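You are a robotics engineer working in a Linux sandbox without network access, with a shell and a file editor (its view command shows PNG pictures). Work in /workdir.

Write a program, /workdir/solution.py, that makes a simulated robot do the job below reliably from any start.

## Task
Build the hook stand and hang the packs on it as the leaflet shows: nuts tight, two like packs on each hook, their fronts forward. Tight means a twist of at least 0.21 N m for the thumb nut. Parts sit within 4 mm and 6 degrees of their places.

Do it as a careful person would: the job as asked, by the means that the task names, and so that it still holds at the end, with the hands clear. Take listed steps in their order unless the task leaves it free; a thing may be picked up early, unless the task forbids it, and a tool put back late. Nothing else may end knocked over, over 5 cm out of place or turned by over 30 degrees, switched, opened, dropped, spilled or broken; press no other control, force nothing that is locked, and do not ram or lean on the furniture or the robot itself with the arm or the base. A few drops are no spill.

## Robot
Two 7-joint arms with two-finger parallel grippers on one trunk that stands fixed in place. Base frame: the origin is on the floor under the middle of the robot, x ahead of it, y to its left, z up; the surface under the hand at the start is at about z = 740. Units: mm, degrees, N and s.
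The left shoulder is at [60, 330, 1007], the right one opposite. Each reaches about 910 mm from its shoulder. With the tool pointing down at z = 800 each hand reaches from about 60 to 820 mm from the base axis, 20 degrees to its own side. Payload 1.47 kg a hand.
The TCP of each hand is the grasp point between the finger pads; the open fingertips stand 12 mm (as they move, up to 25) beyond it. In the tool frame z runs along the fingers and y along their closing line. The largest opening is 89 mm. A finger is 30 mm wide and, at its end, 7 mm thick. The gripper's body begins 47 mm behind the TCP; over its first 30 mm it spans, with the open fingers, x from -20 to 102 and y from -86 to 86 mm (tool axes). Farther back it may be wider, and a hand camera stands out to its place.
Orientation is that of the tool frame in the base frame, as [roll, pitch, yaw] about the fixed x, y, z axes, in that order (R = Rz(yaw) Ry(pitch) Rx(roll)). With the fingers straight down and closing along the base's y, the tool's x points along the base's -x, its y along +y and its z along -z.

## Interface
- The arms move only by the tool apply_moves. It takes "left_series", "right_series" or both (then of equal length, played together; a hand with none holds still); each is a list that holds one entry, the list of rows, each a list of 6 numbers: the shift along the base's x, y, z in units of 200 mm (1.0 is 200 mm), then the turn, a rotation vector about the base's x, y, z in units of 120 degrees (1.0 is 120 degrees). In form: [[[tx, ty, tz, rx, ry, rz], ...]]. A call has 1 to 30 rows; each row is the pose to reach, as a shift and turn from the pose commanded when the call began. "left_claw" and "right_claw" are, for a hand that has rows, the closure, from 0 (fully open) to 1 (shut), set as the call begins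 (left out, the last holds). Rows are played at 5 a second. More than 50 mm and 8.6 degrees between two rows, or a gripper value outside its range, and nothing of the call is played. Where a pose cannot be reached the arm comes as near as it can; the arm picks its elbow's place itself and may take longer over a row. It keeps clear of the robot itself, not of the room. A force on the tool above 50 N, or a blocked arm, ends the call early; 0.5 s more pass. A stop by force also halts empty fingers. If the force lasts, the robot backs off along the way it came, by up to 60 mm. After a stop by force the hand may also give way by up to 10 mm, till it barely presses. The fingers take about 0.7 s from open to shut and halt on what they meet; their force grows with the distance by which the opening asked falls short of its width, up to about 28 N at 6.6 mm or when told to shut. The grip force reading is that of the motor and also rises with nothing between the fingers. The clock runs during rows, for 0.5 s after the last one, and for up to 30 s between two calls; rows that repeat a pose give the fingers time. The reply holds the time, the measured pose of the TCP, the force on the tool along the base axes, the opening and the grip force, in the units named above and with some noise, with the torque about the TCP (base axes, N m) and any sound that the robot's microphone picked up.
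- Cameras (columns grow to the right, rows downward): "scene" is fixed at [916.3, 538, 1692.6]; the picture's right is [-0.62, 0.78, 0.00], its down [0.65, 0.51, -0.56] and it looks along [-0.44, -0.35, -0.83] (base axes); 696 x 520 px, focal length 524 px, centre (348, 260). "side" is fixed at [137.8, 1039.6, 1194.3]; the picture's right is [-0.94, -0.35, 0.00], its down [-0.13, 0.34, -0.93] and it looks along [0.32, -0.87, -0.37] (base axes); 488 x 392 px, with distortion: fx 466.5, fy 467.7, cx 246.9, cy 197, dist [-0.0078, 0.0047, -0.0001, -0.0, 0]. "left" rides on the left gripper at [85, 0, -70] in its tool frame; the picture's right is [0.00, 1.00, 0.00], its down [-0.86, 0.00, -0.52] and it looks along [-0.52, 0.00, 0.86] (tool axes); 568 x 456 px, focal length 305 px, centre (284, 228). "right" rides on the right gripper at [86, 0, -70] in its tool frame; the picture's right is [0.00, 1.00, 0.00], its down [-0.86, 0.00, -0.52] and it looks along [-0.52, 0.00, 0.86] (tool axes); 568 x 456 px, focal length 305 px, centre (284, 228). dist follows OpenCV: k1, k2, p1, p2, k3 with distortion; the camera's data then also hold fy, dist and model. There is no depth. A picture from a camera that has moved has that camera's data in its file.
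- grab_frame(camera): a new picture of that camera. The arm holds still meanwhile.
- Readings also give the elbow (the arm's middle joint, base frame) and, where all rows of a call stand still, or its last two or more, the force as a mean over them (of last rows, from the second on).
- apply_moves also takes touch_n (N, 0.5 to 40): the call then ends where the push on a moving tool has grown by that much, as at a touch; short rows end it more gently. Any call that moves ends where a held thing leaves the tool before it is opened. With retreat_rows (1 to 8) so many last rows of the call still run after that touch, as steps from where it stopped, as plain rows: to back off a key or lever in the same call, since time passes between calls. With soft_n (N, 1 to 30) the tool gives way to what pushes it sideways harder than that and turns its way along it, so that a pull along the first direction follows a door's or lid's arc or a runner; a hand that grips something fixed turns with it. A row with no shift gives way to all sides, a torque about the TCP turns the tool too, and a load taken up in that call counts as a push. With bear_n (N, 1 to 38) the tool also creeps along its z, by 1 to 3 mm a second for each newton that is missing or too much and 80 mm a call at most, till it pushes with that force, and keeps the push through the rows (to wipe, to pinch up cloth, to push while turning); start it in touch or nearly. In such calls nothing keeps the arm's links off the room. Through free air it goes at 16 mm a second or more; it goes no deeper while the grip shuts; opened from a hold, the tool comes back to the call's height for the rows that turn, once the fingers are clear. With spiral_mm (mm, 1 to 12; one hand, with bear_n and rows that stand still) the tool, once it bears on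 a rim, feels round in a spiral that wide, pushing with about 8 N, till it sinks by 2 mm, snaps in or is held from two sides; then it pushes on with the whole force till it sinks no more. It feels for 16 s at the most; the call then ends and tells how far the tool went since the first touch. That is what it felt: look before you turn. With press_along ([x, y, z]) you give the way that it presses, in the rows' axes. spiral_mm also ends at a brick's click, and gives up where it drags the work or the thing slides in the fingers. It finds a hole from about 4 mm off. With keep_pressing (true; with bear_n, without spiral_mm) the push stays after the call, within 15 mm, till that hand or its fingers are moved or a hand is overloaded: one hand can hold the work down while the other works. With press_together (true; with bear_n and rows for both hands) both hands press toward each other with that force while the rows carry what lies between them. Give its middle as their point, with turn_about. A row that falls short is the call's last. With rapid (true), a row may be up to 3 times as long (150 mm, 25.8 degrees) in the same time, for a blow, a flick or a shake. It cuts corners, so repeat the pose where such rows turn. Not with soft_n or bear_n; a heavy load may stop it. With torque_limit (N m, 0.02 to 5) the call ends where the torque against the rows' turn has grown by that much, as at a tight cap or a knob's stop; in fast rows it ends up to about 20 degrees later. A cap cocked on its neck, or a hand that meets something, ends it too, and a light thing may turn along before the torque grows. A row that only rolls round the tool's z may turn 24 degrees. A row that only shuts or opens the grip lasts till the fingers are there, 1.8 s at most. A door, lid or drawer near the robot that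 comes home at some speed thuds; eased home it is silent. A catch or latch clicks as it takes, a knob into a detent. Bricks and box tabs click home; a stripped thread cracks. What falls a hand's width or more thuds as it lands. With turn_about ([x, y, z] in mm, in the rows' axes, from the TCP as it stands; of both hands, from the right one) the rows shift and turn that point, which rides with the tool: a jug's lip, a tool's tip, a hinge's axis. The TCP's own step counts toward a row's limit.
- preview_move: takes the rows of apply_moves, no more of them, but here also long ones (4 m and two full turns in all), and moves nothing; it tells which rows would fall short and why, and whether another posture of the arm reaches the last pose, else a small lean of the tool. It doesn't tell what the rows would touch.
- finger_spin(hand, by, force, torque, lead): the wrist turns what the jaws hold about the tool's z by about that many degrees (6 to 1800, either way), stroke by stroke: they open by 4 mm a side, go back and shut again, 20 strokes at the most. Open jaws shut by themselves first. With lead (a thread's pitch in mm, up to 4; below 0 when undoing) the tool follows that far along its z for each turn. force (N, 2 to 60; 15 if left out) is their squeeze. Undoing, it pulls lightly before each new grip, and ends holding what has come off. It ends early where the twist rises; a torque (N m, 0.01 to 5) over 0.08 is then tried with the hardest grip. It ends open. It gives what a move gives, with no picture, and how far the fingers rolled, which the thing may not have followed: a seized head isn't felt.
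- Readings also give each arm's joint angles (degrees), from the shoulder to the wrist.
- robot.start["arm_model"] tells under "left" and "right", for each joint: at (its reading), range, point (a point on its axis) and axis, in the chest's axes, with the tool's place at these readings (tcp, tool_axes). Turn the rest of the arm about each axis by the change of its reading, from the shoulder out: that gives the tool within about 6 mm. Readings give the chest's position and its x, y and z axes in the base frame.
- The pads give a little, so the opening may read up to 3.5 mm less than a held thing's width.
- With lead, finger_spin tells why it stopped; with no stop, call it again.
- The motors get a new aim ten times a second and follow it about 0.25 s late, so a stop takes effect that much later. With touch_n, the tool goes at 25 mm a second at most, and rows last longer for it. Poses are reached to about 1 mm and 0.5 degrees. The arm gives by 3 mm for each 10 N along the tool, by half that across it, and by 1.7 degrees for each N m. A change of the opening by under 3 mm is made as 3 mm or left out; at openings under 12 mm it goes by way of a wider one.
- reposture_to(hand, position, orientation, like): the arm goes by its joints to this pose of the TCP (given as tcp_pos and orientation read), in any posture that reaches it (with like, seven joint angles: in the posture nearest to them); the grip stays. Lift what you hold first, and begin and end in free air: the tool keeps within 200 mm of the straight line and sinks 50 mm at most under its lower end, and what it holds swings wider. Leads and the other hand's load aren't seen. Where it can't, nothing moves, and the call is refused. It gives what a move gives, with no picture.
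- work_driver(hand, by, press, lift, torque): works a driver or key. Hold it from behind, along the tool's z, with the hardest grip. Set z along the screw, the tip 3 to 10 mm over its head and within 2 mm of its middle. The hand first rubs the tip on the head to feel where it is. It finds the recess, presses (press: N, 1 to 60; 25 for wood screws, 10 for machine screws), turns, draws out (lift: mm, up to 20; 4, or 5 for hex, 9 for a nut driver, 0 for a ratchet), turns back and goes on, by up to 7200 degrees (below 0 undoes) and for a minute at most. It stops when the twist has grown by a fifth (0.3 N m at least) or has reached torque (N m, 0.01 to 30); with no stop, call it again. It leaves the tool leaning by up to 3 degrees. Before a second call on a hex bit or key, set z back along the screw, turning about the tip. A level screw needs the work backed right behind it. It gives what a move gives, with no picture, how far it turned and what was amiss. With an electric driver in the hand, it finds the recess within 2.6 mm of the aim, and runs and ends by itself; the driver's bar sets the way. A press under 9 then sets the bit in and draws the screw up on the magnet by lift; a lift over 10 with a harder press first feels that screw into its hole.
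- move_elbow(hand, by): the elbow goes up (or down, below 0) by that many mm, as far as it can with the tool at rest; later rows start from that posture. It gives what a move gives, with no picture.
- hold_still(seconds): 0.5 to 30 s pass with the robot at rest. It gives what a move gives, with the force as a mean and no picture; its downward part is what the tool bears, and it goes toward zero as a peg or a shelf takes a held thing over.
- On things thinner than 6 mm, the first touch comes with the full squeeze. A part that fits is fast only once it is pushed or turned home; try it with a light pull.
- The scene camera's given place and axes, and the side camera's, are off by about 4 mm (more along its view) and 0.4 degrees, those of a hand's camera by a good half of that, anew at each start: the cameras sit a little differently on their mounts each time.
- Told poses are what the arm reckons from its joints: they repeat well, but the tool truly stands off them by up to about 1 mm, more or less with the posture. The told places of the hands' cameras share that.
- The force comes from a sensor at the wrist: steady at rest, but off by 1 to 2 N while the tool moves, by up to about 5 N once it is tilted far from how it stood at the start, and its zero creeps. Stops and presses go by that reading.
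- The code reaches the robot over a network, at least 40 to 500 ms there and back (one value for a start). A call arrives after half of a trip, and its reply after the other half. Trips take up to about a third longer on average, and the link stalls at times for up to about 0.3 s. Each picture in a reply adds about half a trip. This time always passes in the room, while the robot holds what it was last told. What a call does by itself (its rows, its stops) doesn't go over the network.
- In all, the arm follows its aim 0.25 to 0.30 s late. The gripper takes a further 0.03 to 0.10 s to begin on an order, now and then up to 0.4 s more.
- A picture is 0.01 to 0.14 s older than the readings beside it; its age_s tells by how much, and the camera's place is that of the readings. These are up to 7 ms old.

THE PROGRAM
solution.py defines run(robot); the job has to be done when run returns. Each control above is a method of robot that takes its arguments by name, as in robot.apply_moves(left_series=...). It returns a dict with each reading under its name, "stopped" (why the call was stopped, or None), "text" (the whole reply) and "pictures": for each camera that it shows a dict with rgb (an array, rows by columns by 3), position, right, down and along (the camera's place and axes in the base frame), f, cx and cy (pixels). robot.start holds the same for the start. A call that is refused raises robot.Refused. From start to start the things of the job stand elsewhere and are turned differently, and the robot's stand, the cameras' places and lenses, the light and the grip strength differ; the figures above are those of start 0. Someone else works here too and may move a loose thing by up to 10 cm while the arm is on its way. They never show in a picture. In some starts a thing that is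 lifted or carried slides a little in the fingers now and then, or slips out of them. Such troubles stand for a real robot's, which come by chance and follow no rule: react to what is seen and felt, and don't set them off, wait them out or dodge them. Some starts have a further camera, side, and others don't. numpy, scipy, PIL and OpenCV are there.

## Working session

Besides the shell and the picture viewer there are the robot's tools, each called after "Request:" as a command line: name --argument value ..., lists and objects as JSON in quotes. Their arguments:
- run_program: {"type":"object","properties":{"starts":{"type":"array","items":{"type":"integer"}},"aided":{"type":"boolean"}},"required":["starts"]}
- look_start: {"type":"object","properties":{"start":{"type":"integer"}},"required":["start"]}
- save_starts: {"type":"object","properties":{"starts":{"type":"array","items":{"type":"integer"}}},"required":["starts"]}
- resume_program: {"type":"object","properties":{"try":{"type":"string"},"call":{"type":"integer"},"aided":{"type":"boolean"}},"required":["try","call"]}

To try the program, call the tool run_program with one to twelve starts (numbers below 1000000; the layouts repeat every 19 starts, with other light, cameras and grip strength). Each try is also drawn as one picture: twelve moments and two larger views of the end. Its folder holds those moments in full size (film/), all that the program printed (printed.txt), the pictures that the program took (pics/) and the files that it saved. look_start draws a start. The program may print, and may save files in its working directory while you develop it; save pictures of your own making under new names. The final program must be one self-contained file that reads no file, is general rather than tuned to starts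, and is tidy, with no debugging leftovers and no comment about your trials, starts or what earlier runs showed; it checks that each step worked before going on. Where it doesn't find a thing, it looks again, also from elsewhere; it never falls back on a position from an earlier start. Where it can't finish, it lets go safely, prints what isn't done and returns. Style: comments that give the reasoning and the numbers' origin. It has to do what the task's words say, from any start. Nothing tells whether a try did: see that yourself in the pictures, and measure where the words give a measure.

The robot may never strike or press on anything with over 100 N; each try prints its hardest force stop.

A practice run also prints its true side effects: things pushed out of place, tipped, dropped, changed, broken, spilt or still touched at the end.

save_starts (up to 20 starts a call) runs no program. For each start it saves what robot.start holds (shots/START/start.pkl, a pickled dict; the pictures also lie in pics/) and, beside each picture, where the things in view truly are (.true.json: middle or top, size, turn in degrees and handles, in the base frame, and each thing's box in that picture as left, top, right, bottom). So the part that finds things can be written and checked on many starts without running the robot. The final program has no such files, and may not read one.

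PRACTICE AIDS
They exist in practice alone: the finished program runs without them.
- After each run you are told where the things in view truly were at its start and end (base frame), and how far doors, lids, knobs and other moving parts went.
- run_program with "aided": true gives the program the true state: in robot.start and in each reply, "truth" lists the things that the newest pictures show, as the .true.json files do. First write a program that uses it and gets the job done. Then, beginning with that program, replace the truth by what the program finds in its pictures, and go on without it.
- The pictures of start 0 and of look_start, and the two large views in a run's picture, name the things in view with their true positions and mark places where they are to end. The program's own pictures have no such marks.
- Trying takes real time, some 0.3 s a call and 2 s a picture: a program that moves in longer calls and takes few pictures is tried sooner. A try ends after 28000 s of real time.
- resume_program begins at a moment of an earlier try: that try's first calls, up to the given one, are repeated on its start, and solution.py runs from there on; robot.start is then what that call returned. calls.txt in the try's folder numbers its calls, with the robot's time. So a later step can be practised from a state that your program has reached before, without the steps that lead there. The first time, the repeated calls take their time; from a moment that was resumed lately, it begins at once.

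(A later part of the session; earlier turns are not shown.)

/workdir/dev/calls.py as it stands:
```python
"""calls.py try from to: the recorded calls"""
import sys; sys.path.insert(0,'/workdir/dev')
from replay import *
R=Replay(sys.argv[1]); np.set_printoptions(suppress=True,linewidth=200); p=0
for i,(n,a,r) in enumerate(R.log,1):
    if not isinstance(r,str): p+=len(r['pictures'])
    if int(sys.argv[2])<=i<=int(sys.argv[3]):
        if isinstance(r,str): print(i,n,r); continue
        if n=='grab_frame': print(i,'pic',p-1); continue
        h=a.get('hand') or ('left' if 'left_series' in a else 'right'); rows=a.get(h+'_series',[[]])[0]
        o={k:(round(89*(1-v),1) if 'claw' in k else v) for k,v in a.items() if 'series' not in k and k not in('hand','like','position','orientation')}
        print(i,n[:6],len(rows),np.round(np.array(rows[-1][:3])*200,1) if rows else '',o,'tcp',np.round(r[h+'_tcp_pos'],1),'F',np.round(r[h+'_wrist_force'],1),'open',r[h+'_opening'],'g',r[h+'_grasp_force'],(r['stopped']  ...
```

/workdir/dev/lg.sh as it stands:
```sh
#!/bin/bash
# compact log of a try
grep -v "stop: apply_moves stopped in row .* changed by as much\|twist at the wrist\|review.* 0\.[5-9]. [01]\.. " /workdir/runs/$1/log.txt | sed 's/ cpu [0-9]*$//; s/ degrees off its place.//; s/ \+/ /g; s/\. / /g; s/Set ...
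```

Request:
run_program --starts '[5,24,43,62,15,34,53,16,35,2,21,18]' --aided true

```text
start 5: the program ran to its end; ended at 69 s after 43 calls; force stops 0; side effects: none; picture: runs/015_start5/film.png
truly, at the start (base frame, mm): hook stand base middle [462.0, 30.0, 759.0], turned -89.0 degrees; square post middle [555.0, 400.0, 827.0], turned -90.0 degrees; square post middle [555.0, 330.0, 827.0], turned -90.0 degrees; crossbar middle [340.0, -48.0, 752.0], turned -85.0 degrees; saddle hook middle [440.0, 403.0, 764.0], turned -115.0 degrees; hair tie pack middle [364.0, -436.0, 789.0], turned -152.0 degrees; hair tie pack middle [343.0, -252.0, 789.0], turned 75.0 degrees; saddle hook middle [397.0, 303.0, 764.0], turned 103.0 degrees; hair clip pack middle [467.0, -259.0, 789.0], turned 92.0 degrees; hair clip pack middle [279.0, -149.0, 789.0], turned 121.0 degrees; saddle hook middle [260.0, 232.0, 756.0], turned -174.0 degrees; shower cap pack middle [443.0, -199.0, 789.0], turned 166.0 degrees; shower cap pack middle [400.0, -323.0, 789.0], turned 124.0 degrees; saddle hook middle [524.0, 507.0, 756.0], turned -125.0 degrees; hair net pack middle [527.0, -241.0, 789.0], turned 93.0 degrees; hair net pack middle [596.0, -2.0, 789.0], turned 106.0 degrees
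truly, at the end (base frame, mm): hook stand base middle [462.0, 30.0, 759.0], turned -89.0 degrees; square post middle [555.0, 400.0, 827.0], turned -90.0 degrees; square post middle [555.0, 330.0, 827.0], turned -90.0 degrees; crossbar middle [340.0, -48.0, 752.0], turned -85.0 degrees; saddle hook middle [294.0, 490.0, 756.0], turned -107.0 degrees; hair tie pack middle [364.0, -436.0, 789.0], turned -152.0 degrees; hair tie pack middle [343.0, -252.0, 789.0], turned 75.0 degrees; saddle hook middle [369.0, 420.0, 764.0], turned 103.0 degrees; hair clip pack middle [467.0, -259.0, 789.0], turned 92.0 degrees; hair clip pack middle [279.0, -149.0, 789.0], turned 121.0 degrees; saddle hook middle [260.0, 232.0, 756.0], turned -174.0 degrees; shower cap pack middle [443.0, -199.0, 789.0], turned 166.0 degrees; shower cap pack middle [400.0, -323.0, 789.0], turned 124.0 degrees; saddle hook middle [524.0, 507.0, 756.0], turned -125.0 degrees; hair net pack middle [527.0, -241.0, 789.0], turned 93.0 degrees; hair net pack middle [596.0, -2.0, 789.0], turned 106.0 degrees

start 24: the program ran to its end; ended at 56 s after 28 calls; force stops 0; side effects: none; picture: runs/015_start24/film.png
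truly, at the start (base frame, mm): hook stand base middle [462.0, 30.0, 759.0], turned -89.0 degrees; square post middle [555.0, 400.0, 827.0], turned -90.0 degrees; square post middle [555.0, 330.0, 827.0], turned -90.0 degrees; crossbar middle [340.0, -48.0, 752.0], turned -85.0 degrees; saddle hook middle [440.0, 403.0, 764.0], turned -115.0 degrees; hair tie pack middle [364.0, -436.0, 789.0], turned -152.0 degrees; hair tie pack middle [343.0, -252.0, 789.0], turned 75.0 degrees; saddle hook middle [397.0, 303.0, 764.0], turned 103.0 degrees; hair clip pack middle [467.0, -259.0, 789.0], turned 92.0 degrees; hair clip pack middle [279.0, -149.0, 789.0], turned 121.0 degrees; saddle hook middle [260.0, 232.0, 756.0], turned -174.0 degrees; shower cap pack middle [443.0, -199.0, 789.0], turned 166.0 degrees; shower cap pack middle [400.0, -323.0, 789.0], turned 124.0 degrees; saddle hook middle [524.0, 507.0, 756.0], turned -125.0 degrees; hair net pack middle [527.0, -241.0, 789.0], turned 93.0 degrees; hair net pack middle [596.0, -2.0, 789.0], turned 106.0 degrees
truly, at the end (base frame, mm): hook stand base middle [462.0, 30.0, 759.0], turned -89.0 degrees; square post middle [555.0, 400.0, 827.0], turned -90.0 degrees; square post middle [555.0, 330.0, 827.0], turned -90.0 degrees; crossbar middle [340.0, -48.0, 752.0], turned -85.0 degrees; saddle hook middle [290.0, 497.0, 756.0], turned -114.0 degrees; hair tie pack middle [364.0, -436.0, 789.0], turned -152.0 degrees; hair tie pack middle [343.0, -252.0, 789.0], turned 75.0 degrees; saddle hook middle [365.0, 418.0, 764.0], turned 103.0 degrees; hair clip pack middle [467.0, -259.0, 789.0], turned 92.0 degrees; hair clip pack middle [279.0, -149.0, 789.0], turned 121.0 degrees; saddle hook middle [260.0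, 232.0, 756.0], turned -174.0 degrees; shower cap pack middle [443.0, -199.0, 789.0], turned 166.0 degrees; shower cap pack middle [400.0, -323.0, 789.0], turned 124.0 degrees; saddle hook middle [524.0, 507.0, 756.0], turned -125.0 degrees; hair net pack middle [527.0, -241.0, 789.0], turned 93.0 degrees; hair net pack middle [596.0, -2.0, 789.0], turned 106.0 degrees

start 43: the program ran to its end; ended at 58 s after 28 calls; force stops 0; side effects: none; picture: runs/015_start43/film.png
truly, at the start (base frame, mm): hook stand base middle [462.0, 30.0, 759.0], turned -89.0 degrees; square post middle [555.0, 400.0, 827.0], turned -90.0 degrees; square post middle [555.0, 330.0, 827.0], turned -90.0 degrees; crossbar middle [340.0, -48.0, 752.0], turned -85.0 degrees; saddle hook middle [440.0, 403.0, 764.0], turned -115.0 degrees; hair tie pack middle [364.0, -436.0, 789.0], turned -152.0 degrees; hair tie pack middle [343.0, -252.0, 789.0], turned 75.0 degrees; saddle hook middle [397.0, 303.0, 764.0], turned 103.0 degrees; hair clip pack middle [467.0, -259.0, 789.0], turned 92.0 degrees; hair clip pack middle [279.0, -149.0, 789.0], turned 121.0 degrees; saddle hook middle [260.0, 232.0, 756.0], turned -174.0 degrees; shower cap pack middle [443.0, -199.0, 789.0], turned 166.0 degrees; shower cap pack middle [400.0, -323.0, 789.0], turned 124.0 degrees; saddle hook middle [524.0, 507.0, 756.0], turned -125.0 degrees; hair net pack middle [527.0, -241.0, 789.0], turned 93.0 degrees; hair net pack middle [596.0, -2.0, 789.0], turned 106.0 degrees
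truly, at the end (base frame, mm): hook stand base middle [462.0, 30.0, 759.0], turned -89.0 degrees; square post middle [555.0, 400.0, 827.0], turned -90.0 degrees; square post middle [555.0, 330.0, 827.0], turned -90.0 degrees; crossbar middle [340.0, -48.0, 752.0], turned -85.0 degrees; saddle hook middle [283.0, 464.0, 756.0], turned 67.0 degrees; hair tie pack middle [364.0, -436.0, 789.0], turned -152.0 degrees; hair tie pack middle [343.0, -252.0, 789.0], turned 75.0 degrees; saddle hook middle [362.0, 420.0, 764.0], turned 114.0 degrees; hair clip pack middle [467.0, -259.0, 789.0], turned 92.0 degrees; hair clip pack middle [279.0, -149.0, 789.0], turned 121.0 degrees; saddle hook middle [260.0, 232.0, 756.0], turned -174.0 degrees; shower cap pack middle [443.0, -199.0, 789.0], turned 166.0 degrees; shower cap pack middle [400.0, -323.0, 789.0], turned 124.0 degrees; saddle hook middle [524.0, 507.0, 756.0], turned -125.0 degrees; hair net pack middle [527.0, -241.0, 789.0], turned 93.0 degrees; hair net pack middle [596.0, -2.0, 789.0], turned 106.0 degrees

start 62: the program ran to its end; ended at 52 s after 28 calls; force stops 1, the hardest at 50 N; side effects: none; picture: runs/015_start62/film.png
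truly, at the start (base frame, mm): hook stand base middle [462.0, 30.0, 759.0], turned -89.0 degrees; square post middle [555.0, 400.0, 827.0], turned -90.0 degrees; square post middle [555.0, 330.0, 827.0], turned -90.0 degrees; crossbar middle [340.0, -48.0, 752.0], turned -85.0 degrees; saddle hook middle [440.0, 403.0, 764.0], turned -115.0 degrees; hair tie pack middle [364.0, -436.0, 789.0], turned -152.0 degrees; hair tie pack middle [343.0, -252.0, 789.0], turned 75.0 degrees; saddle hook middle [397.0, 303.0, 764.0], turned 103.0 degrees; hair clip pack middle [467.0, -259.0, 789.0], turned 92.0 degrees; hair clip pack middle [279.0, -149.0, 789.0], turned 121.0 degrees; saddle hook middle [260.0, 232.0, 756.0], turned -174.0 degrees; shower cap pack middle [443.0, -199.0, 789.0], turned 166.0 degrees; shower cap pack middle [400.0, -323.0, 789.0], turned 124.0 degrees; saddle hook middle [524.0, 507.0, 756.0], turned -125.0 degrees; hair net pack middle [527.0, -241.0, 789.0], turned 93.0 degrees; hair net pack middle [596.0, -2.0, 789.0], turned 106.0 degrees
truly, at the end (base frame, mm): hook stand base middle [462.0, 30.0, 759.0], turned -89.0 degrees; square post middle [555.0, 400.0, 827.0], turned -90.0 degrees; square post middle [555.0, 330.0, 827.0], turned -90.0 degrees; crossbar middle [340.0, -48.0, 752.0], turned -85.0 degrees; saddle hook middle [302.0, 454.0, 750.0], turned 143.0 degrees; hair tie pack middle [364.0, -436.0, 789.0], turned -152.0 degrees; hair tie pack middle [343.0, -252.0, 789.0], turned 75.0 degrees; saddle hook middle [365.0, 489.0, 756.0], turned 103.0 degrees; hair clip pack middle [467.0, -259.0, 789.0], turned 92.0 degrees; hair clip pack middle [279.0, -149.0, 789.0], turned 121.0 degrees; saddle hook middle [260.0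, 232.0, 756.0], turned -174.0 degrees; shower cap pack middle [443.0, -199.0, 789.0], turned 166.0 degrees; shower cap pack middle [400.0, -323.0, 789.0], turned 124.0 degrees; saddle hook middle [524.0, 507.0, 756.0], turned -125.0 degrees; hair net pack middle [527.0, -241.0, 789.0], turned 93.0 degrees; hair net pack middle [596.0, -2.0, 789.0], turned 106.0 degrees

start 15: the program ran to its end; ended at 49 s after 31 calls; force stops 0; side effects: none; picture: runs/015_start15/film.png
truly, at the start (base frame, mm): hook stand base middle [444.0, -77.0, 759.0], turned -90.0 degrees; square post middle [555.0, 300.0, 827.0], turned -90.0 degrees; square post middle [555.0, 230.0, 827.0], turned -90.0 degrees; crossbar middle [313.0, -74.0, 752.0], turned 89.0 degrees; saddle hook middle [439.0, 141.0, 764.0], turned -120.0 degrees; hair tie pack middle [309.0, -361.0, 789.0], turned -100.0 degrees; hair tie pack middle [511.0, -348.0, 789.0], turned 144.0 degrees; saddle hook middle [639.0, 224.0, 756.0], turned 12.0 degrees; hair clip pack middle [583.0, -201.0, 789.0], turned 130.0 degrees; hair clip pack middle [432.0, -289.0, 789.0], turned -152.0 degrees; saddle hook middle [476.0, 298.0, 764.0], turned 93.0 degrees; shower cap pack middle [450.0, -505.0, 789.0], turned -151.0 degrees; shower cap pack middle [292.0, -277.0, 789.0], turned -45.0 degrees; saddle hook middle [617.0, 375.0, 756.0], turned 75.0 degrees; hair net pack middle [621.0, -377.0, 789.0], turned 144.0 degrees; hair net pack middle [300.0, -464.0, 789.0], turned -140.0 degrees
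truly, at the end (base frame, mm): hook stand base middle [444.0, -77.0, 759.0], turned -90.0 degrees; square post middle [555.0, 300.0, 827.0], turned -90.0 degrees; square post middle [555.0, 230.0, 827.0], turned -90.0 degrees; crossbar middle [313.0, -74.0, 752.0], turned 89.0 degrees; saddle hook middle [307.0, 491.0, 750.0], turned 141.0 degrees; hair tie pack middle [309.0, -361.0, 789.0], turned -100.0 degrees; hair tie pack middle [511.0, -348.0, 789.0], turned 144.0 degrees; saddle hook middle [639.0, 224.0, 756.0], turned 12.0 degrees; hair clip pack middle [583.0, -201.0, 789.0], turned 130.0 degrees; hair clip pack middle [432.0, -289.0, 789.0], turned -152.0 degrees; saddle hook middle [476.0, 298.0, 764.0], turned 93.0 degrees; shower cap pack middle [450.0, -505.0, 789.0], turned -151.0 degrees; shower cap pack middle [292.0, -277.0, 789.0], turned -45.0 degrees; saddle hook middle [617.0, 375.0, 756.0], turned 75.0 degrees; hair net pack middle [621.0, -377.0, 789.0], turned 144.0 degrees; hair net pack middle [300.0, -464.0, 789.0], turned -140.0 degrees

start 34: the program ran to its end; ended at 39 s after 20 calls; force stops 0; side effects: none; picture: runs/015_start34/film.png
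truly, at the start (base frame, mm): hook stand base middle [444.0, -77.0, 759.0], turned -90.0 degrees; square post middle [555.0, 300.0, 827.0], turned -90.0 degrees; square post middle [555.0, 230.0, 827.0], turned -90.0 degrees; crossbar middle [313.0, -74.0, 752.0], turned 89.0 degrees; saddle hook middle [439.0, 141.0, 764.0], turned -120.0 degrees; hair tie pack middle [309.0, -361.0, 789.0], turned -100.0 degrees; hair tie pack middle [511.0, -348.0, 789.0], turned 144.0 degrees; saddle hook middle [639.0, 224.0, 756.0], turned 12.0 degrees; hair clip pack middle [583.0, -201.0, 789.0], turned 130.0 degrees; hair clip pack middle [432.0, -289.0, 789.0], turned -152.0 degrees; saddle hook middle [476.0, 298.0, 764.0], turned 93.0 degrees; shower cap pack middle [450.0, -505.0, 789.0], turned -151.0 degrees; shower cap pack middle [292.0, -277.0, 789.0], turned -45.0 degrees; saddle hook middle [617.0, 375.0, 756.0], turned 75.0 degrees; hair net pack middle [621.0, -377.0, 789.0], turned 144.0 degrees; hair net pack middle [300.0, -464.0, 789.0], turned -140.0 degrees
truly, at the end (base frame, mm): hook stand base middle [444.0, -77.0, 759.0], turned -90.0 degrees; square post middle [555.0, 300.0, 827.0], turned -90.0 degrees; square post middle [555.0, 230.0, 827.0], turned -90.0 degrees; crossbar middle [313.0, -74.0, 752.0], turned 89.0 degrees; saddle hook middle [297.0, 432.0, 756.0], turned -120.0 degrees; hair tie pack middle [309.0, -361.0, 789.0], turned -100.0 degrees; hair tie pack middle [511.0, -348.0, 789.0], turned 144.0 degrees; saddle hook middle [639.0, 224.0, 756.0], turned 12.0 degrees; hair clip pack middle [583.0, -201.0, 789.0], turned 130.0 degrees; hair clip pack middle [432.0, -289.0, 789.0], turned -152.0 degrees; saddle hook middle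 [476.0, 298.0, 764.0], turned 93.0 degrees; shower cap pack middle [450.0, -505.0, 789.0], turned -151.0 degrees; shower cap pack middle [292.0, -277.0, 789.0], turned -45.0 degrees; saddle hook middle [617.0, 375.0, 756.0], turned 75.0 degrees; hair net pack middle [621.0, -377.0, 789.0], turned 144.0 degrees; hair net pack middle [300.0, -464.0, 789.0], turned -140.0 degrees

start 53: the program ran to its end; ended at 38 s after 20 calls; force stops 0; side effects: none; picture: runs/015_start53/film.png
truly, at the start (base frame, mm): hook stand base middle [444.0, -77.0, 759.0], turned -90.0 degrees; square post middle [555.0, 300.0, 827.0], turned -90.0 degrees; square post middle [555.0, 230.0, 827.0], turned -90.0 degrees; crossbar middle [313.0, -74.0, 752.0], turned 89.0 degrees; saddle hook middle [439.0, 141.0, 764.0], turned -120.0 degrees; hair tie pack middle [309.0, -361.0, 789.0], turned -100.0 degrees; hair tie pack middle [511.0, -348.0, 789.0], turned 144.0 degrees; saddle hook middle [639.0, 224.0, 756.0], turned 12.0 degrees; hair clip pack middle [583.0, -201.0, 789.0], turned 130.0 degrees; hair clip pack middle [432.0, -289.0, 789.0], turned -152.0 degrees; saddle hook middle [476.0, 298.0, 764.0], turned 93.0 degrees; shower cap pack middle [450.0, -505.0, 789.0], turned -151.0 degrees; shower cap pack middle [292.0, -277.0, 789.0], turned -45.0 degrees; saddle hook middle [617.0, 375.0, 756.0], turned 75.0 degrees; hair net pack middle [621.0, -377.0, 789.0], turned 144.0 degrees; hair net pack middle [300.0, -464.0, 789.0], turned -140.0 degrees
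truly, at the end (base frame, mm): hook stand base middle [444.0, -77.0, 759.0], turned -90.0 degrees; square post middle [555.0, 300.0, 827.0], turned -90.0 degrees; square post middle [555.0, 230.0, 827.0], turned -90.0 degrees; crossbar middle [313.0, -74.0, 752.0], turned 89.0 degrees; saddle hook middle [317.0, 439.0, 758.0], turned -127.0 degrees; hair tie pack middle [309.0, -361.0, 789.0], turned -100.0 degrees; hair tie pack middle [511.0, -348.0, 789.0], turned 144.0 degrees; saddle hook middle [639.0, 224.0, 756.0], turned 12.0 degrees; hair clip pack middle [583.0, -201.0, 789.0], turned 130.0 degrees; hair clip pack middle [432.0, -289.0, 789.0], turned -152.0 degrees; saddle hook middle [476.0, 298.0, 764.0], turned 93.0 degrees; shower cap pack middle [450.0, -505.0, 789.0], turned -151.0 degrees; shower cap pack middle [292.0, -277.0, 789.0], turned -45.0 degrees; saddle hook middle [617.0, 375.0, 756.0], turned 75.0 degrees; hair net pack middle [621.0, -377.0, 789.0], turned 144.0 degrees; hair net pack middle [300.0, -464.0, 789.0], turned -140.0 degrees

start 16: the program ran to its end; ended at 31 s after 17 calls; force stops 0; side effects: none; picture: runs/015_start16/film.png
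truly, at the start (base frame, mm): hook stand base middle [561.0, -20.0, 759.0], turned -87.0 degrees; square post middle [605.0, 400.0, 827.0], turned -90.0 degrees; square post middle [605.0, 330.0, 827.0], turned -90.0 degrees; crossbar middle [384.0, -34.0, 752.0], turned 76.0 degrees; saddle hook middle [521.0, 234.0, 764.0], turned -62.0 degrees; hair tie pack middle [369.0, -336.0, 789.0], turned 101.0 degrees; hair tie pack middle [626.0, -248.0, 789.0], turned 15.0 degrees; saddle hook middle [634.0, 467.0, 756.0], turned 55.0 degrees; hair clip pack middle [530.0, -340.0, 789.0], turned -43.0 degrees; hair clip pack middle [506.0, -254.0, 789.0], turned -176.0 degrees; saddle hook middle [481.0, 311.0, 764.0], turned 87.0 degrees; shower cap pack middle [607.0, -313.0, 789.0], turned 42.0 degrees; shower cap pack middle [510.0, -494.0, 789.0], turned -20.0 degrees; saddle hook middle [521.0, 434.0, 764.0], turned -156.0 degrees; hair net pack middle [643.0, -385.0, 789.0], turned 126.0 degrees; hair net pack middle [423.0, -426.0, 789.0], turned 114.0 degrees
truly, at the end (base frame, mm): hook stand base middle [561.0, -20.0, 759.0], turned -87.0 degrees; square post middle [605.0, 400.0, 827.0], turned -90.0 degrees; square post middle [605.0, 330.0, 827.0], turned -90.0 degrees; crossbar middle [384.0, -34.0, 752.0], turned 76.0 degrees; saddle hook middle [521.0, 234.0, 764.0], turned -62.0 degrees; hair tie pack middle [369.0, -336.0, 789.0], turned 101.0 degrees; hair tie pack middle [626.0, -248.0, 789.0], turned 15.0 degrees; saddle hook middle [634.0, 467.0, 756.0], turned 55.0 degrees; hair clip pack middle [530.0, -340.0, 789.0], turned -43.0 degrees; hair clip pack middle [506.0, -254.0, 789.0], turned -176.0 degrees; saddle hook middle [360.0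, 407.0, 763.0], turned 86.0 degrees; shower cap pack middle [607.0, -313.0, 789.0], turned 42.0 degrees; shower cap pack middle [510.0, -494.0, 789.0], turned -20.0 degrees; saddle hook middle [521.0, 434.0, 764.0], turned -156.0 degrees; hair net pack middle [643.0, -385.0, 789.0], turned 126.0 degrees; hair net pack middle [423.0, -426.0, 789.0], turned 114.0 degrees

start 35: the program ran to its end; ended at 35 s after 17 calls; force stops 0; side effects: none; picture: runs/015_start35/film.png
truly, at the start (base frame, mm): hook stand base middle [561.0, -20.0, 759.0], turned -87.0 degrees; square post middle [605.0, 400.0, 827.0], turned -90.0 degrees; square post middle [605.0, 330.0, 827.0], turned -90.0 degrees; crossbar middle [384.0, -34.0, 752.0], turned 76.0 degrees; saddle hook middle [521.0, 234.0, 764.0], turned -62.0 degrees; hair tie pack middle [369.0, -336.0, 789.0], turned 101.0 degrees; hair tie pack middle [626.0, -248.0, 789.0], turned 15.0 degrees; saddle hook middle [634.0, 467.0, 756.0], turned 55.0 degrees; hair clip pack middle [530.0, -340.0, 789.0], turned -43.0 degrees; hair clip pack middle [506.0, -254.0, 789.0], turned -176.0 degrees; saddle hook middle [481.0, 311.0, 764.0], turned 87.0 degrees; shower cap pack middle [607.0, -313.0, 789.0], turned 42.0 degrees; shower cap pack middle [510.0, -494.0, 789.0], turned -20.0 degrees; saddle hook middle [521.0, 434.0, 764.0], turned -156.0 degrees; hair net pack middle [643.0, -385.0, 789.0], turned 126.0 degrees; hair net pack middle [423.0, -426.0, 789.0], turned 114.0 degrees
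truly, at the end (base frame, mm): hook stand base middle [561.0, -20.0, 759.0], turned -87.0 degrees; square post middle [605.0, 400.0, 827.0], turned -90.0 degrees; square post middle [605.0, 330.0, 827.0], turned -90.0 degrees; crossbar middle [384.0, -34.0, 752.0], turned 76.0 degrees; saddle hook middle [521.0, 234.0, 764.0], turned -62.0 degrees; hair tie pack middle [369.0, -336.0, 789.0], turned 101.0 degrees; hair tie pack middle [626.0, -248.0, 789.0], turned 15.0 degrees; saddle hook middle [634.0, 467.0, 756.0], turned 55.0 degrees; hair clip pack middle [530.0, -340.0, 789.0], turned -43.0 degrees; hair clip pack middle [506.0, -254.0, 789.0], turned -176.0 degrees; saddle hook middle [354.0, 479.0, 756.0], turned 89.0 degrees; shower cap pack middle [607.0, -313.0, 789.0], turned 42.0 degrees; shower cap pack middle [510.0, -494.0, 789.0], turned -20.0 degrees; saddle hook middle [521.0, 434.0, 764.0], turned -156.0 degrees; hair net pack middle [643.0, -385.0, 789.0], turned 126.0 degrees; hair net pack middle [423.0, -426.0, 789.0], turned 114.0 degrees

start 2: the program ran to its end; ended at 31 s after 16 calls; force stops 0; side effects: none; picture: runs/015_start2/film.png
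truly, at the start (base frame, mm): hook stand base middle [529.0, -79.0, 759.0], turned -87.0 degrees; square post middle [605.0, 300.0, 827.0], turned -90.0 degrees; square post middle [605.0, 230.0, 827.0], turned -90.0 degrees; crossbar middle [390.0, -137.0, 752.0], turned -88.0 degrees; saddle hook middle [484.0, 178.0, 764.0], turned -130.0 degrees; hair tie pack middle [586.0, -350.0, 789.0], turned -68.0 degrees; hair tie pack middle [442.0, -426.0, 789.0], turned 3.0 degrees; saddle hook middle [331.0, -13.0, 756.0], turned 176.0 degrees; hair clip pack middle [442.0, -542.0, 789.0], turned 25.0 degrees; hair clip pack middle [652.0, -282.0, 789.0], turned 104.0 degrees; saddle hook middle [701.0, 213.0, 756.0], turned 82.0 degrees; shower cap pack middle [596.0, -442.0, 789.0], turned -58.0 degrees; shower cap pack middle [688.0, -457.0, 789.0], turned -10.0 degrees; saddle hook middle [585.0, 413.0, 756.0], turned -140.0 degrees; hair net pack middle [474.0, -360.0, 789.0], turned -167.0 degrees; hair net pack middle [529.0, -433.0, 789.0], turned -94.0 degrees
truly, at the end (base frame, mm): hook stand base middle [529.0, -79.0, 759.0], turned -87.0 degrees; square post middle [605.0, 300.0, 827.0], turned -90.0 degrees; square post middle [605.0, 230.0, 827.0], turned -90.0 degrees; crossbar middle [390.0, -137.0, 752.0], turned -88.0 degrees; saddle hook middle [303.0, 520.0, 747.0], turned -124.0 degrees; hair tie pack middle [586.0, -350.0, 789.0], turned -68.0 degrees; hair tie pack middle [442.0, -426.0, 789.0], turned 3.0 degrees; saddle hook middle [331.0, -13.0, 756.0], turned 176.0 degrees; hair clip pack middle [442.0, -542.0, 789.0], turned 25.0 degrees; hair clip pack middle [652.0, -282.0, 789.0], turned 104.0 degrees; saddle hook middle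 [701.0, 213.0, 756.0], turned 82.0 degrees; shower cap pack middle [596.0, -442.0, 789.0], turned -58.0 degrees; shower cap pack middle [688.0, -457.0, 789.0], turned -10.0 degrees; saddle hook middle [585.0, 413.0, 756.0], turned -140.0 degrees; hair net pack middle [474.0, -360.0, 789.0], turned -167.0 degrees; hair net pack middle [529.0, -433.0, 789.0], turned -94.0 degrees

start 21: the program ran to its end; ended at 41 s after 26 calls; force stops 2, the hardest at 68 N; side effects: hook holder is still touched; saddle hook is still touched; picture: runs/015_start21/film.png
truly, at the start (base frame, mm): hook stand base middle [529.0, -79.0, 759.0], turned -87.0 degrees; square post middle [605.0, 300.0, 827.0], turned -90.0 degrees; square post middle [605.0, 230.0, 827.0], turned -90.0 degrees; crossbar middle [390.0, -137.0, 752.0], turned -88.0 degrees; saddle hook middle [484.0, 178.0, 764.0], turned -130.0 degrees; hair tie pack middle [586.0, -350.0, 789.0], turned -68.0 degrees; hair tie pack middle [442.0, -426.0, 789.0], turned 3.0 degrees; saddle hook middle [331.0, -13.0, 756.0], turned 176.0 degrees; hair clip pack middle [442.0, -542.0, 789.0], turned 25.0 degrees; hair clip pack middle [652.0, -282.0, 789.0], turned 104.0 degrees; saddle hook middle [701.0, 213.0, 756.0], turned 82.0 degrees; shower cap pack middle [596.0, -442.0, 789.0], turned -58.0 degrees; shower cap pack middle [688.0, -457.0, 789.0], turned -10.0 degrees; saddle hook middle [585.0, 413.0, 756.0], turned -140.0 degrees; hair net pack middle [474.0, -360.0, 789.0], turned -167.0 degrees; hair net pack middle [529.0, -433.0, 789.0], turned -94.0 degrees
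truly, at the end (base frame, mm): hook stand base middle [529.0, -79.0, 759.0], turned -87.0 degrees; square post middle [605.0, 300.0, 827.0], turned -90.0 degrees; square post middle [605.0, 230.0, 827.0], turned -90.0 degrees; crossbar middle [390.0, -137.0, 752.0], turned -88.0 degrees; saddle hook middle [462.0, 172.0, 782.0], turned -103.0 degrees; hair tie pack middle [586.0, -350.0, 789.0], turned -68.0 degrees; hair tie pack middle [442.0, -426.0, 789.0], turned 3.0 degrees; saddle hook middle [331.0, -13.0, 756.0], turned 176.0 degrees; hair clip pack middle [442.0, -542.0, 789.0], turned 25.0 degrees; hair clip pack middle [652.0, -282.0, 789.0], turned 104.0 degrees; saddle hook middle [701.0, 213.0, 756.0], turned 82.0 degrees; shower cap pack middle [596.0, -442.0, 789.0], turned -58.0 degrees; shower cap pack middle [688.0, -457.0, 789.0], turned -10.0 degrees; saddle hook middle [585.0, 413.0, 756.0], turned -140.0 degrees; hair net pack middle [474.0, -360.0, 789.0], turned -167.0 degrees; hair net pack middle [529.0, -433.0, 789.0], turned -94.0 degrees

start 18: the program ran to its end; ended at 50 s after 31 calls; force stops 0; side effects: none; picture: runs/015_start18/film.png
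truly, at the start (base frame, mm): hook stand base middle [553.0, -72.0, 759.0], turned 131.0 degrees; square post middle [605.0, 300.0, 827.0], turned -90.0 degrees; square post middle [605.0, 230.0, 827.0], turned -90.0 degrees; crossbar middle [365.0, -90.0, 752.0], turned -90.0 degrees; saddle hook middle [450.0, 274.0, 764.0], turned 102.0 degrees; hair tie pack middle [576.0, -384.0, 789.0], turned -136.0 degrees; hair tie pack middle [591.0, -457.0, 789.0], turned 115.0 degrees; saddle hook middle [305.0, 35.0, 756.0], turned -154.0 degrees; hair clip pack middle [380.0, -309.0, 789.0], turned -1.0 degrees; hair clip pack middle [571.0, -310.0, 789.0], turned 134.0 degrees; saddle hook middle [616.0, 170.0, 764.0], turned 63.0 degrees; shower cap pack middle [357.0, -500.0, 789.0], turned -4.0 degrees; shower cap pack middle [426.0, -578.0, 789.0], turned -81.0 degrees; saddle hook middle [569.0, 384.0, 756.0], turned 59.0 degrees; hair net pack middle [465.0, -389.0, 789.0], turned -98.0 degrees; hair net pack middle [687.0, -429.0, 789.0], turned 72.0 degrees
truly, at the end (base frame, mm): hook stand base middle [553.0, -72.0, 759.0], turned 131.0 degrees; square post middle [605.0, 300.0, 827.0], turned -90.0 degrees; square post middle [605.0, 230.0, 827.0], turned -90.0 degrees; crossbar middle [365.0, -90.0, 752.0], turned -90.0 degrees; saddle hook middle [373.0, 488.0, 756.0], turned 102.0 degrees; hair tie pack middle [576.0, -384.0, 789.0], turned -136.0 degrees; hair tie pack middle [591.0, -457.0, 789.0], turned 115.0 degrees; saddle hook middle [305.0, 35.0, 756.0], turned -154.0 degrees; hair clip pack middle [380.0, -309.0, 789.0], turned -1.0 degrees; hair clip pack middle [571.0, -310.0, 789.0], turned 134.0 degrees; saddle hook middle [616.0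, 170.0, 764.0], turned 63.0 degrees; shower cap pack middle [357.0, -500.0, 789.0], turned -4.0 degrees; shower cap pack middle [426.0, -578.0, 789.0], turned -81.0 degrees; saddle hook middle [569.0, 384.0, 756.0], turned 59.0 degrees; hair net pack middle [465.0, -389.0, 789.0], turned -98.0 degrees; hair net pack middle [687.0, -429.0, 789.0], turned 72.0 degrees
```

```bash
cd /workdir; for d in runs/015_*; do echo == $d; cat $d/log.txt | sed 's/ \+/ /g' | cut -c1-150 | awk '!/slow/ || NR%2==0'; done
```

```text
== runs/015_start15
strategy 3 inside from [46 68] heading -30
 slow F [-0.2 -0. 0.3] at [ 0.8 -0.8 10.3] want [ 0. 0. 10.] 22.8 
 slow F [-0.1 -0.2 0.2] at [ 0.5 0.2 14.1] want [ 0. 0. 14.] 22.8 
 slow F [ 10.3 -24.6 0.7] at [ 6.7 -12.3 10.9] want [ 0. 0. 18.] 23.1 
 slow F [ 2.2 -1.5 4.6] at [ 1.5 -1.5 22.3] want [ 0. 0. 22.] 23.8 
 slow F [-0.3 -0.1 -0.1] at [ 0.6 -0.5 26.2] want [ 0. 0. 26.] 23.8 
 slow F [-0.2 0.1 0.1] at [ 0.2 0.4 30.5] want [ 0. 0. 30.] 23.8 
 slow F [-0.2 -0.1 0. ] at [ 0.2 0.1 34.1] want [ 0. 0. 34.] 23.8 
 slow F [-0.4 -0.1 0.2] at [ 0.1 0.3 38.2] want [ 0. 0. 38.] 23.8 
 rest F [-0.4 -0.1 0.3] at [ 0.2 -0.2 40.3] want [ 0. 0. 40.] 23.8 
 lift F [-0.2 -0.6 0.1] at [ 0.8 -0.2 60.1] want [ 0. 0. 60.] 23.8 
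 hook [439.0, 141.0, 820.0] -116.0 45 expected [438. 140. 824.] -120
== runs/015_start16
strategy 5 inside from [15 34] heading 177
 tilt F [ 0.6 -0.7 -0.1] at [ 0.8 -3.9 8.5] want [ 0. -3.9 8.2] 20.0 
 out F [-1.6 11.9 -4.2] at [-1.2 25.7 37.5] want [-0. 18.1 43.2] 20.0 
 rest F [ 0.5 -0.2 0. ] at [ 0.4 17.7 43.2] want [-0. 18.1 43.2] 20.0 
 lift F [ 0.4 -0.5 -0.3] at [ 0.1 18.1 63.3] want [-0. 18.1 63.2] 20.0 
 hook [453.0, 313.0, 815.0] 87.0 7 expected [460. 312. 823.] 87
== runs/015_start18
strategy 3 inside from [46 66] heading -168
 slow F [ 0.1 -0.2 -0.6] at [ 0.1 -0.3 9.4] want [ 0. 0. 10.] 22.9 
 slow F [0.3 1.9 7.7] at [-0.6 -1.8 18.2] want [ 0. 0. 14.] 23.5 
 slow F [-0.7 0.6 2.9] at [-0.1 -0.6 19.2] want [ 0. 0. 18.] 23.5 
 slow F [-0. -0.2 -0.3] at [ 0.3 0. 21.9] want [ 0. 0. 22.] 23.2 
 slow F [-0.2 -0.4 -0.5] at [ 0.5 -0.1 25.9] want [ 0. 0. 26.] 23.2 
 slow F [-0.1 0. -0.5] at [ 0.3 -0.2 29.6] want [ 0. 0. 30.] 23.2 
 slow F [-0.1 -0.1 -0.6] at [-0.2 -0.5 33.8] want [ 0. 0. 34.] 23.2 
 slow F [-0.5 -0.2 -0.4] at [-0.1 -0.4 37.4] want [ 0. 0. 38.] 23.2 
 rest F [-0.2 -0.1 -0.7] at [-0.2 -0.3 39.5] want [ 0. 0. 40.] 23.2 
 lift F [-0.3 -0. -0.9] at [-0. -0. 59.8] want [ 0. 0. 60.] 23.2 
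 hook [450.0, 274.0, 826.0] 102.0 2 expected [450. 274. 824.] 102
== runs/015_start2
strategy 2 inside from [41 66] heading -40
 rapid F [ 0.2 0.1 -0.3] at [-0.5 -9.8 59.9] want [ -0. -10. 60.] 23.2 
 rest F [ 0.1 -0.2 -0.4] at [-0.5 -9.9 59.8] want [ -0. -10. 60.] 23.2 
 lift F [ 0.3 -0.2 -0.3] at [ -1.2 -10. 80.2] want [ -0. -10. 80.] 23.2 
 hook [478.0, 186.0, 845.0] -129.0 1 expected [477. 185. 844.] -130
== runs/015_start21
strategy 3 inside from [41 66] heading -40
 slow F [-0.1 0.3 -0.5] at [-0.5 -0.8 10.1] want [ 0. 0. 10.] 22.7 
 slow F [ 0. 0.1 -0.4] at [-0.5 -0.6 13.7] want [ 0. 0. 14.] 22.7 
 slow F [ 9.8 -13.7 -3.2] at [ 3.1 -10.6 11. ] want [ 0. 0. 18.] 25.1 
 slow F [ 9.5 -10.3 -12.1] at [ 3.1 -10.8 11.1] want [ 0. 0. 22.] 25.1 
 slow F [ 9.2 -6.3 -21.7] at [ 3.5 -11.4 11.3] want [ 0. 0. 26.] 25.1 
 slow F [ 8.1 -2.1 -31.2] at [ 3.6 -11.5 11.4] want [ 0. 0. 30.] 25.1 
 slow F [ 7.3 2.6 -40.8] at [ 3.6 -11.7 11.6] want [ 0. 0. 34.] 25.1 
 rest F [ 7. 3.6 -43.4] at [ 3.6 -11.8 11.7] want [ 0. 0. 36.] 25.1 
 hook [465.0, 174.0, 780.0] -115.0 15 expected [469. 178. 777.] -130
== runs/015_start24
strategy 1 inside from [47 68] heading -25
 diagonal F [-0.1 0. 0.2] at [ -0.7 -21.7 37.9] want [ -0. -22. 38.] 22.7 
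 rest F [ 0. -0.1 0.1] at [ -0.6 -21.6 37.7] want [ -0. -22. 38.] 22.7 
 lift F [0.1 0.3 0.2] at [ -0. -21.8 57.3] want [ -0. -22. 58.] 22.7 
 hook [420.0, 413.0, 822.0] -115.0 0 expected [420. 412. 821.] -115
strategy 2 inside from [49 69] heading -167
 rapid F [ 0.2 -0.1 -0.2] at [ 0.3 -10.2 59.9] want [ -0. -10. 60.] 22.7 
 rest F [ 0.1 -0.1 -0.2] at [ 0.3 -10.2 59.9] want [ -0. -10. 60.] 22.7 
 lift F [ 0.2 -0. -0.1] at [ 0.1 -10.1 80.4] want [ -0. -10. 80.] 22.7 
 hook [406.0, 305.0, 841.0] 103.0 0 expected [407. 305. 844.] 103
== runs/015_start34
strategy 4 inside from [46 68] heading -30
 tilt F [-0.2 0.4 -0.3] at [ -0.1 -10.4 21.7] want [ 0. -10.6 21.5] 22.9 
 in F [-0.4 -0.2 -0.1] at [ 0.4 -19.9 21.6] want [ 0. -20.1 21.5] 22.9 
 in F [-4. 13.6 -0.7] at [ -3.4 -22.4 26.9] want [ -0. -29.6 21.5] 22.9 
 flatter F [-4.1 8.9 -2.2] at [ -3.3 -19.1 17.6] want [ 0. -23.8 14.6] 23.5 
 out F [-0.2 -0. -0.2] at [ 0. -1.8 48.1] want [ 0. -1.8 47.6] 22.9 
 rest F [-0.2 0.1 -0.1] at [ 0.1 -1.8 48.1] want [ 0. -1.8 47.6] 22.9 
 lift F [ 0.3 -0.1 -0.1] at [-0.3 -1.9 68. ] want [ 0. -1.8 67.6] 22.9 
 hook [442.0, 143.0, 821.0] -120.0 8 expected [441. 140. 827.] -120
== runs/015_start35
strategy 5 inside from [15 34] heading 177
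 tilt F [ 0.1 0. -0.4] at [ 0.7 -3.7 8. ] want [ 0. -3.9 8.2] 20.0 
 out F [ -1.4 2.9 -16.8] at [-0.5 24.6 37.6] want [-0. 18.1 43.2] 20.0 
 rest F [ 0. -0.2 -0.2] at [ 0.5 19.7 42. ] want [-0. 18.1 43.2] 20.0 
 lift F [ 0.1 0.2 -0.3] at [ 0.2 18.3 62.6] want [-0. 18.1 63.2] 20.0 
 hook [451.0, 313.0, 813.0] 87.0 7 expected [460. 313. 822.] 87
== runs/015_start43
strategy 1 inside from [47 68] heading -25
 diagonal F [-0.1 -0.2 0.2] at [ 0.3 -22.1 37.9] want [ -0. -22. 38.] 22.8 
 rest F [ 0. -0.3 0.3] at [ 0.2 -22.1 37.9] want [ -0. -22. 38.] 22.8 
 lift F [ 0.1 -0. -0.2] at [ 0.4 -21.8 57.9] want [ -0. -22. 58.] 22.8 
 hook [420.0, 413.0, 822.0] -115.0 0 expected [420. 412. 822.] -115
strategy 2 inside from [49 69] heading -167
 rapid F [-0.1 0.1 -0.2] at [ -0.1 -10. 59.8] want [ -0. -10. 60.] 23.2 
 rest F [ 0.1 0.1 -0.2] at [ -0.2 -10. 59.8] want [ -0. -10. 60.] 23.2 
 lift F [-0. -0.2 -0.1] at [ 0. -10.1 80.3] want [ -0. -10. 80.] 23.2 
 hook [406.0, 306.0, 844.0] 103.0 1 expected [407. 305. 844.] 103
== runs/015_start5
strategy 2 inside from [47 68] heading -25
 rapid F [ 0. 0. -0.2] at [-1.1 -9.6 60. ] want [ -0. -10. 60.] 22.8 
 rest F [ 0. -0.1 -0.1] at [-1. -9.8 59.9] want [ -0. -10. 60.] 22.8 
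 lift F [-0.2 -0.1 -0.4] at [ -0.8 -10.1 80.1] want [ -0. -10. 80.] 22.8 
 hook [431.0, 408.0, 844.0] -115.0 1 expected [431. 408. 844.] -115
strategy 3 inside from [49 69] heading -167
 slow F [ 0.2 0.1 -0.5] at [-0.3 -0.5 11.8] want [ 0. 0. 12.] 22.8 
 slow F [ 0.1 0.2 -0.2] at [-0.1 -0.1 15.9] want [ 0. 0. 16.] 22.8 
 slow F [-0.1 0.6 1.2] at [ 0.2 -0.3 20.9] want [ 0. 0. 20.] 23.2 
 slow F [-0.1 -0.1 -0.3] at [ 0.3 -0.2 24.1] want [ 0. 0. 24.] 23.2 
 slow F [ 0.1 0.1 -0.4] at [ 0.3 -0.1 28.1] want [ 0. 0. 28.] 23.2 
 slow F [ 0.3 0.2 -0.3] at [ 0.1 -0.3 31.7] want [ 0. 0. 32.] 23.2 
 slow F [ 0.2 0.1 -0.2] at [ 0.2 -0.5 35.9] want [ 0. 0. 36.] 23.2 
 slow F [ 0.4 0.2 -0.3] at [ 0.3 -0.1 39.9] want [ 0. 0. 40.] 23.2 
 rest F [ 0.2 0.1 -0.3] at [ 0.3 -0. 39.7] want [ 0. 0. 40.] 23.2 
 lift F [ 0.4 0.1 -0.1] at [-0.2 -0.1 59.8] want [ 0. 0. 60.] 23.2 
 hook [397.0, 304.0, 825.0] 103.0 2 expected [397. 303. 824.] 103
== runs/015_start53
strategy 4 inside from [46 68] heading -30
 tilt F [ 0.3 0.1 -0.4] at [ -0.1 -10.5 21.8] want [ 0. -10.6 21.5] 22.9 
 in F [-0.8 2. 0.2] at [ -1.1 -19.1 22.2] want [ 0. -20.1 21.5] 22.9 
 in F [-5.1 14.8 -1.7] at [ -3.5 -22.2 26.5] want [ -0. -29.6 21.5] 23.1 
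 flatter F [-1.3 6.5 4.4] at [ -4.1 -18.7 17.8] want [ 0. -23.8 14.6] 23.7 
 out F [ 0. -0.1 -0.1] at [-0.5 -2.2 48.1] want [ 0. -1.8 47.6] 23.1 
 rest F [-0.1 -0. -0.3] at [-0.4 -2.1 48.2] want [ 0. -1.8 47.6] 23.1 
 lift F [-0.1 -0.2 -0.3] at [-0.6 -1.6 67.5] want [ 0. -1.8 67.6] 23.1 
 hook [442.0, 143.0, 825.0] -120.0 8 expected [441. 140. 827.] -120
== runs/015_start62
strategy 0 inside from [47 68] heading -25
 vertical F [ 0.4 0.2 -0.1] at [ 0.3 0.5 40.4] want [ 0. 0. 40.] 22.7 
 rest F [ 0.2 0.2 -0.2] at [ 0.4 0.3 40.1] want [ 0. 0. 40.] 22.7 
 lift F [ 0.6 0.3 -0.2] at [-0.6 0.1 60.5] want [ 0. 0. 60.] 22.7 
 hook [440.0, 403.0, 825.0] -114.0 1 expected [440. 403. 825.] -115
strategy 1 inside from [49 69] heading -167
 diagonal F [-0.6 0.2 -0.3] at [ -1.6 -16.3 23.3] want [ 0. -22. 38.] 22.7 ft hand): the force on the tool passed its limit at 50 N (the readings are 
 rest F [-0.7 0.3 -0.1] at [ -1.5 -16.2 23.2] want [ -1.6 -16.3 23.3] 22.7 
 lift F [ 0.1 0.1 -0.7] at [ -1.8 -15.8 43. ] want [ -1.6 -16.3 43.3] 22.7 
 hook [413.0, 306.0, 808.0] 103.0 2 expected [413. 305. 808.] 103
```

```bash
cd /workdir
for s in 0 1 5 6 8 9 12 14; do echo == $s; bash dev/lg.sh 013_start$s | grep -B2 -A6 "slipped" | cut -c1-150; done
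```

```text
== 0
== 1
== 5
[734s c217 p73] ! the left arm met something on its way.
[736s c218 p73] stop: apply_moves stopped in row 5 (left hand): the held thing left the tool; the commanded pose is now the 
[736s c218 p73] ! the hook slipped out of the fingers.
[736s c218 p73] The hook is not where it was.
[762s c232 p80] left hook [264 196 740.] -> hook 3 cost 4.6 tilts 7 8 G [-2 0 37.]
[794s c248 p84] The hook 3 sits 0.2 mm and 0.6
[794s c248 p84] ! no grip brings a part to the place of the hook 4.
[802s c252 p86] ! no grip brings a part to the place of the hook 4.
[808s c256 p88] ! no grip brings a part to the place of the hook 4.
== 6
[257s c107 p42] left bar [365 -44 740.] -> crossbar cost 2.0 tilts 0 0 G [ 0 0 28.]
[270s c112 p43] stop: apply_moves stopped in row 7 (left hand): the held thing left the tool; the commanded pose is now the 
[270s c112 p43] ! the bar slipped out of the fingers.
[270s c112 p43] The bar is not where it was.
[290s c122 p48] left bar [367 -43 740.] -> crossbar cost 3.4 tilts 0 0 G [ 0 0 28.]
[327s c138 p52] The crossbar sits 1.3 mm and 1.6
[335s c142 p54] left nut [276 -55 740.] -> left nut cost 4.2 tilts 3 0 G [ 0 0 34.]
[522s c159 p58] The left nut sits 0.6 mm and 0.5
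[539s c164 p60] The right post sits 1.0 mm and 2.0
--
[581s c180 p64] in hand [-2.1 -0 0.9] [-0 5.1 0 ]
[610s c193 p68] stop: apply_moves stopped in row 10 (right hand): the held thing left the tool; the commanded pose is now th
[610s c193 p68] ! the nut slipped out of the fingers.
[610s c193 p68] The nut is not where it was.
[803s c288 p112] ! there was no part for the right nut.
[905s c329 p130] ! there was no part for the right nut.
[979s c363 p146] ! there was no part for the right nut.
[1064s c400 p162] ! there was no part for the right nut.
[1155s c443 p182] ! there was no part for the right nut.
== 8
== 9
[930s c283 p92] left hook [480 327 748.] -> hook 4 cost 6.0 tilts 0 0 G [ 0 0 44.]
[945s c289 p93] stop: apply_moves stopped in row 14 (left hand): the held thing left the tool; the commanded pose is now the
[945s c289 p93] ! the hook slipped out of the fingers.
[945s c289 p93] The hook is not where it was.
[1056s c343 p119] ! no grip brings a part to the place of the hook 4.
[1062s c347 p121] ! no grip brings a part to the place of the hook 4.
[1067s c351 p123] ! no grip brings a part to the place of the hook 4.
[1072s c355 p125] ! no grip brings a part to the place of the hook 4.
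[1078s c359 p127] ! no grip brings a part to the place of the hook 4.
== 12
[935s c282 p97] left hook [626 199 747.] -> hook 3 cost 4.7 tilts 9 8 G [ 2 0 37.]
[949s c288 p98] stop: apply_moves stopped in row 10 (left hand): the held thing left the tool; the commanded pose is now the
[949s c288 p98] ! the hook slipped out of the fingers.
[949s c288 p98] The hook is not where it was.
[966s c298 p103] left hook [770 300 739.] -> spot cost 2.2 tilts 2 0 G [ 0 0 37.]
[990s c305 p105] ! the hook is not seen in the fingers as it was taken.
[1002s c313 p107] examine hook: moved 14.2 mm 0 deg, up [0 0 1.]
[1002s c313 p107] left hook [483 -82 740.] -> hook 3 cost 5.3 tilts 7 8 G [ 2 0 37.]
[1036s c330 p111] The hook 3 sits 0.4 mm and 0.3
== 14
[200s c87 p36] left post [555 280 748.] -> right post cost 0.2 tilts 0 0 G [ 0 0 123.]
[214s c93 p37] stop: apply_moves stopped in row 8 (left hand): the held thing left the tool; the commanded pose is now the 
[214s c93 p37] ! the post slipped out of the fingers.
[214s c93 p37] The post is not where it was.
[422s c185 p81] ! there was no part for the right post.
[520s c226 p99] ! there was no part for the right post.
[602s c260 p115] ! there was no part for the right post.
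[694s c297 p131] ! there was no part for the right post.
[793s c340 p151] ! there was no part for the right post.
```

```bash
cd /workdir && for a in "6 110 112" "6 186 193" "9 287 289" "12 286 288" "14 91 93"; do set -- $a; echo == $1; python3 dev/calls.py 013_start$1 $2 $3 130; done; ls runs/013_start6/film
```

```text
== 6
110 apply_ 13 [  0.1  -0.1 -55. ] {'touch_n': 5} tcp [365.3 -44.2 768.4] F [-0.5  0.4  0. ] open 31.6 g 0.0  
111 apply_ 2 [0. 0. 0.] {'left_claw': 8.0} tcp [365.1 -44.1 768.2] F [-1.   0.6  0.4] open 16.0 g 18.8  
112 apply_ 7 [ 0.  0. 42.] {} tcp [365.2 -43.8 810.2] F [-0.1  0.4 -0.2] open 7.5 g 0.1 stopped in row 7 (left hand): the held thing left the tool; the commanded pose is now the measured one 
== 6
186 pic 65
187 apply_ 12 [  0.1  -0.8 -28.8] {'touch_n': 7} tcp [ 502.3 -223.7  935.3] F [ 0.4  2.2 -0.4] open 27.2 g 23.1 stopped in row 10 (right hand): the force on the tool changed by as much as was asked; the commanded pose now lies on the row's li 
188 apply_ 6 [-0.2 -0.8 16.8] {} tcp [ 499.5 -222.1  946.6] F [ 0.4  7.3 -8.8] open 27.2 g 22.9  
189 pic 66
190 apply_ 14 [  3.   -1.3 -23.3] {'touch_n': 7} tcp [ 506.1 -227.5  935.9] F [-1.   0.2 -0.1] open 26.8 g 22.0 stopped in row 14 (right hand): the force on the tool changed by as much as was asked; the commanded pose now lies on the row's li 
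191 apply_ 6 [-3.5  4.2 15.9] {} tcp [ 502.5 -222.9  949.3] F [-0.1  2.7 -6.5] open 26.8 g 22.4  
192 pic 67
193 apply_ 14 [-65.9 117.  -67.6] {} tcp [ 442.  -113.7  974.3] F [-0.3  0.1 -1.1] open 19.6 g 0.5 stopped in row 10 (right hand): the held thing left the tool; the commanded pose is now the measured one 
== 9
287 apply_ 2 [0. 0. 0.] {'left_claw': 14.8} tcp [480.4 326.1 791.6] F [-0.3 -0.2 -0.6] open 22.9 g 15.0  
288 apply_ 7 [ 0.  0. 42.] {} tcp [480.4 326.7 834. ] F [-0.2  0.  -1.1] open 22.9 g 15.0  
289 apply_ 17 [ 103.4 -323.8  121.9] {} tcp [582.9  43.  983.4] F [-0.4 -0.4 -0.6] open 14.8 g 0.1 stopped in row 14 (left hand): the held thing left the tool; the commanded pose is now the measured one 
== 12
286 apply_ 2 [0. 0. 0.] {'left_claw': 14.8} tcp [622.7 197.  784.1] F [0.7 0.7 0. ] open 22.7 g 20.5  
287 apply_ 7 [ 0.  0. 42.] {} tcp [622.4 196.8 826.6] F [ 0.6  0.8 -0.5] open 22.7 g 20.2  
288 apply_ 22 [  18.7 -244.1  122.5] {} tcp [640.2 123.1 976.3] F [1.  0.8 0. ] open 14.1 g 0.2 stopped in row 10 (left hand): the held thing left the tool; the commanded pose is now the measured one 
== 14
91 apply_ 2 [0. 0. 0.] {'left_claw': 8.0} tcp [554.1 279.5 871. ] F [ 0.   0.3 -0.8] open 16.1 g 21.5  
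92 apply_ 7 [ 0.  0. 42.] {} tcp [554.7 279.8 912.7] F [-0.1  0.3 -1.6] open 16.1 g 21.5  
93 apply_ 19 [ -69.5 -448.     2.8] {} tcp [575.2 127.6 973.2] F [ 0.1  0.4 -0.5] open 7.6 g 0.0 stopped in row 8 (left hand): the held thing left the tool; the commanded pose is now the measured one 
00_0s.png
01_28s.png
02_71s.png
03_128s.png
04_166s.png
05_208s.png
06_290s.png
07_419s.png
08_574s.png
09_724s.png
10_1020s.png
11_1172s.png
```

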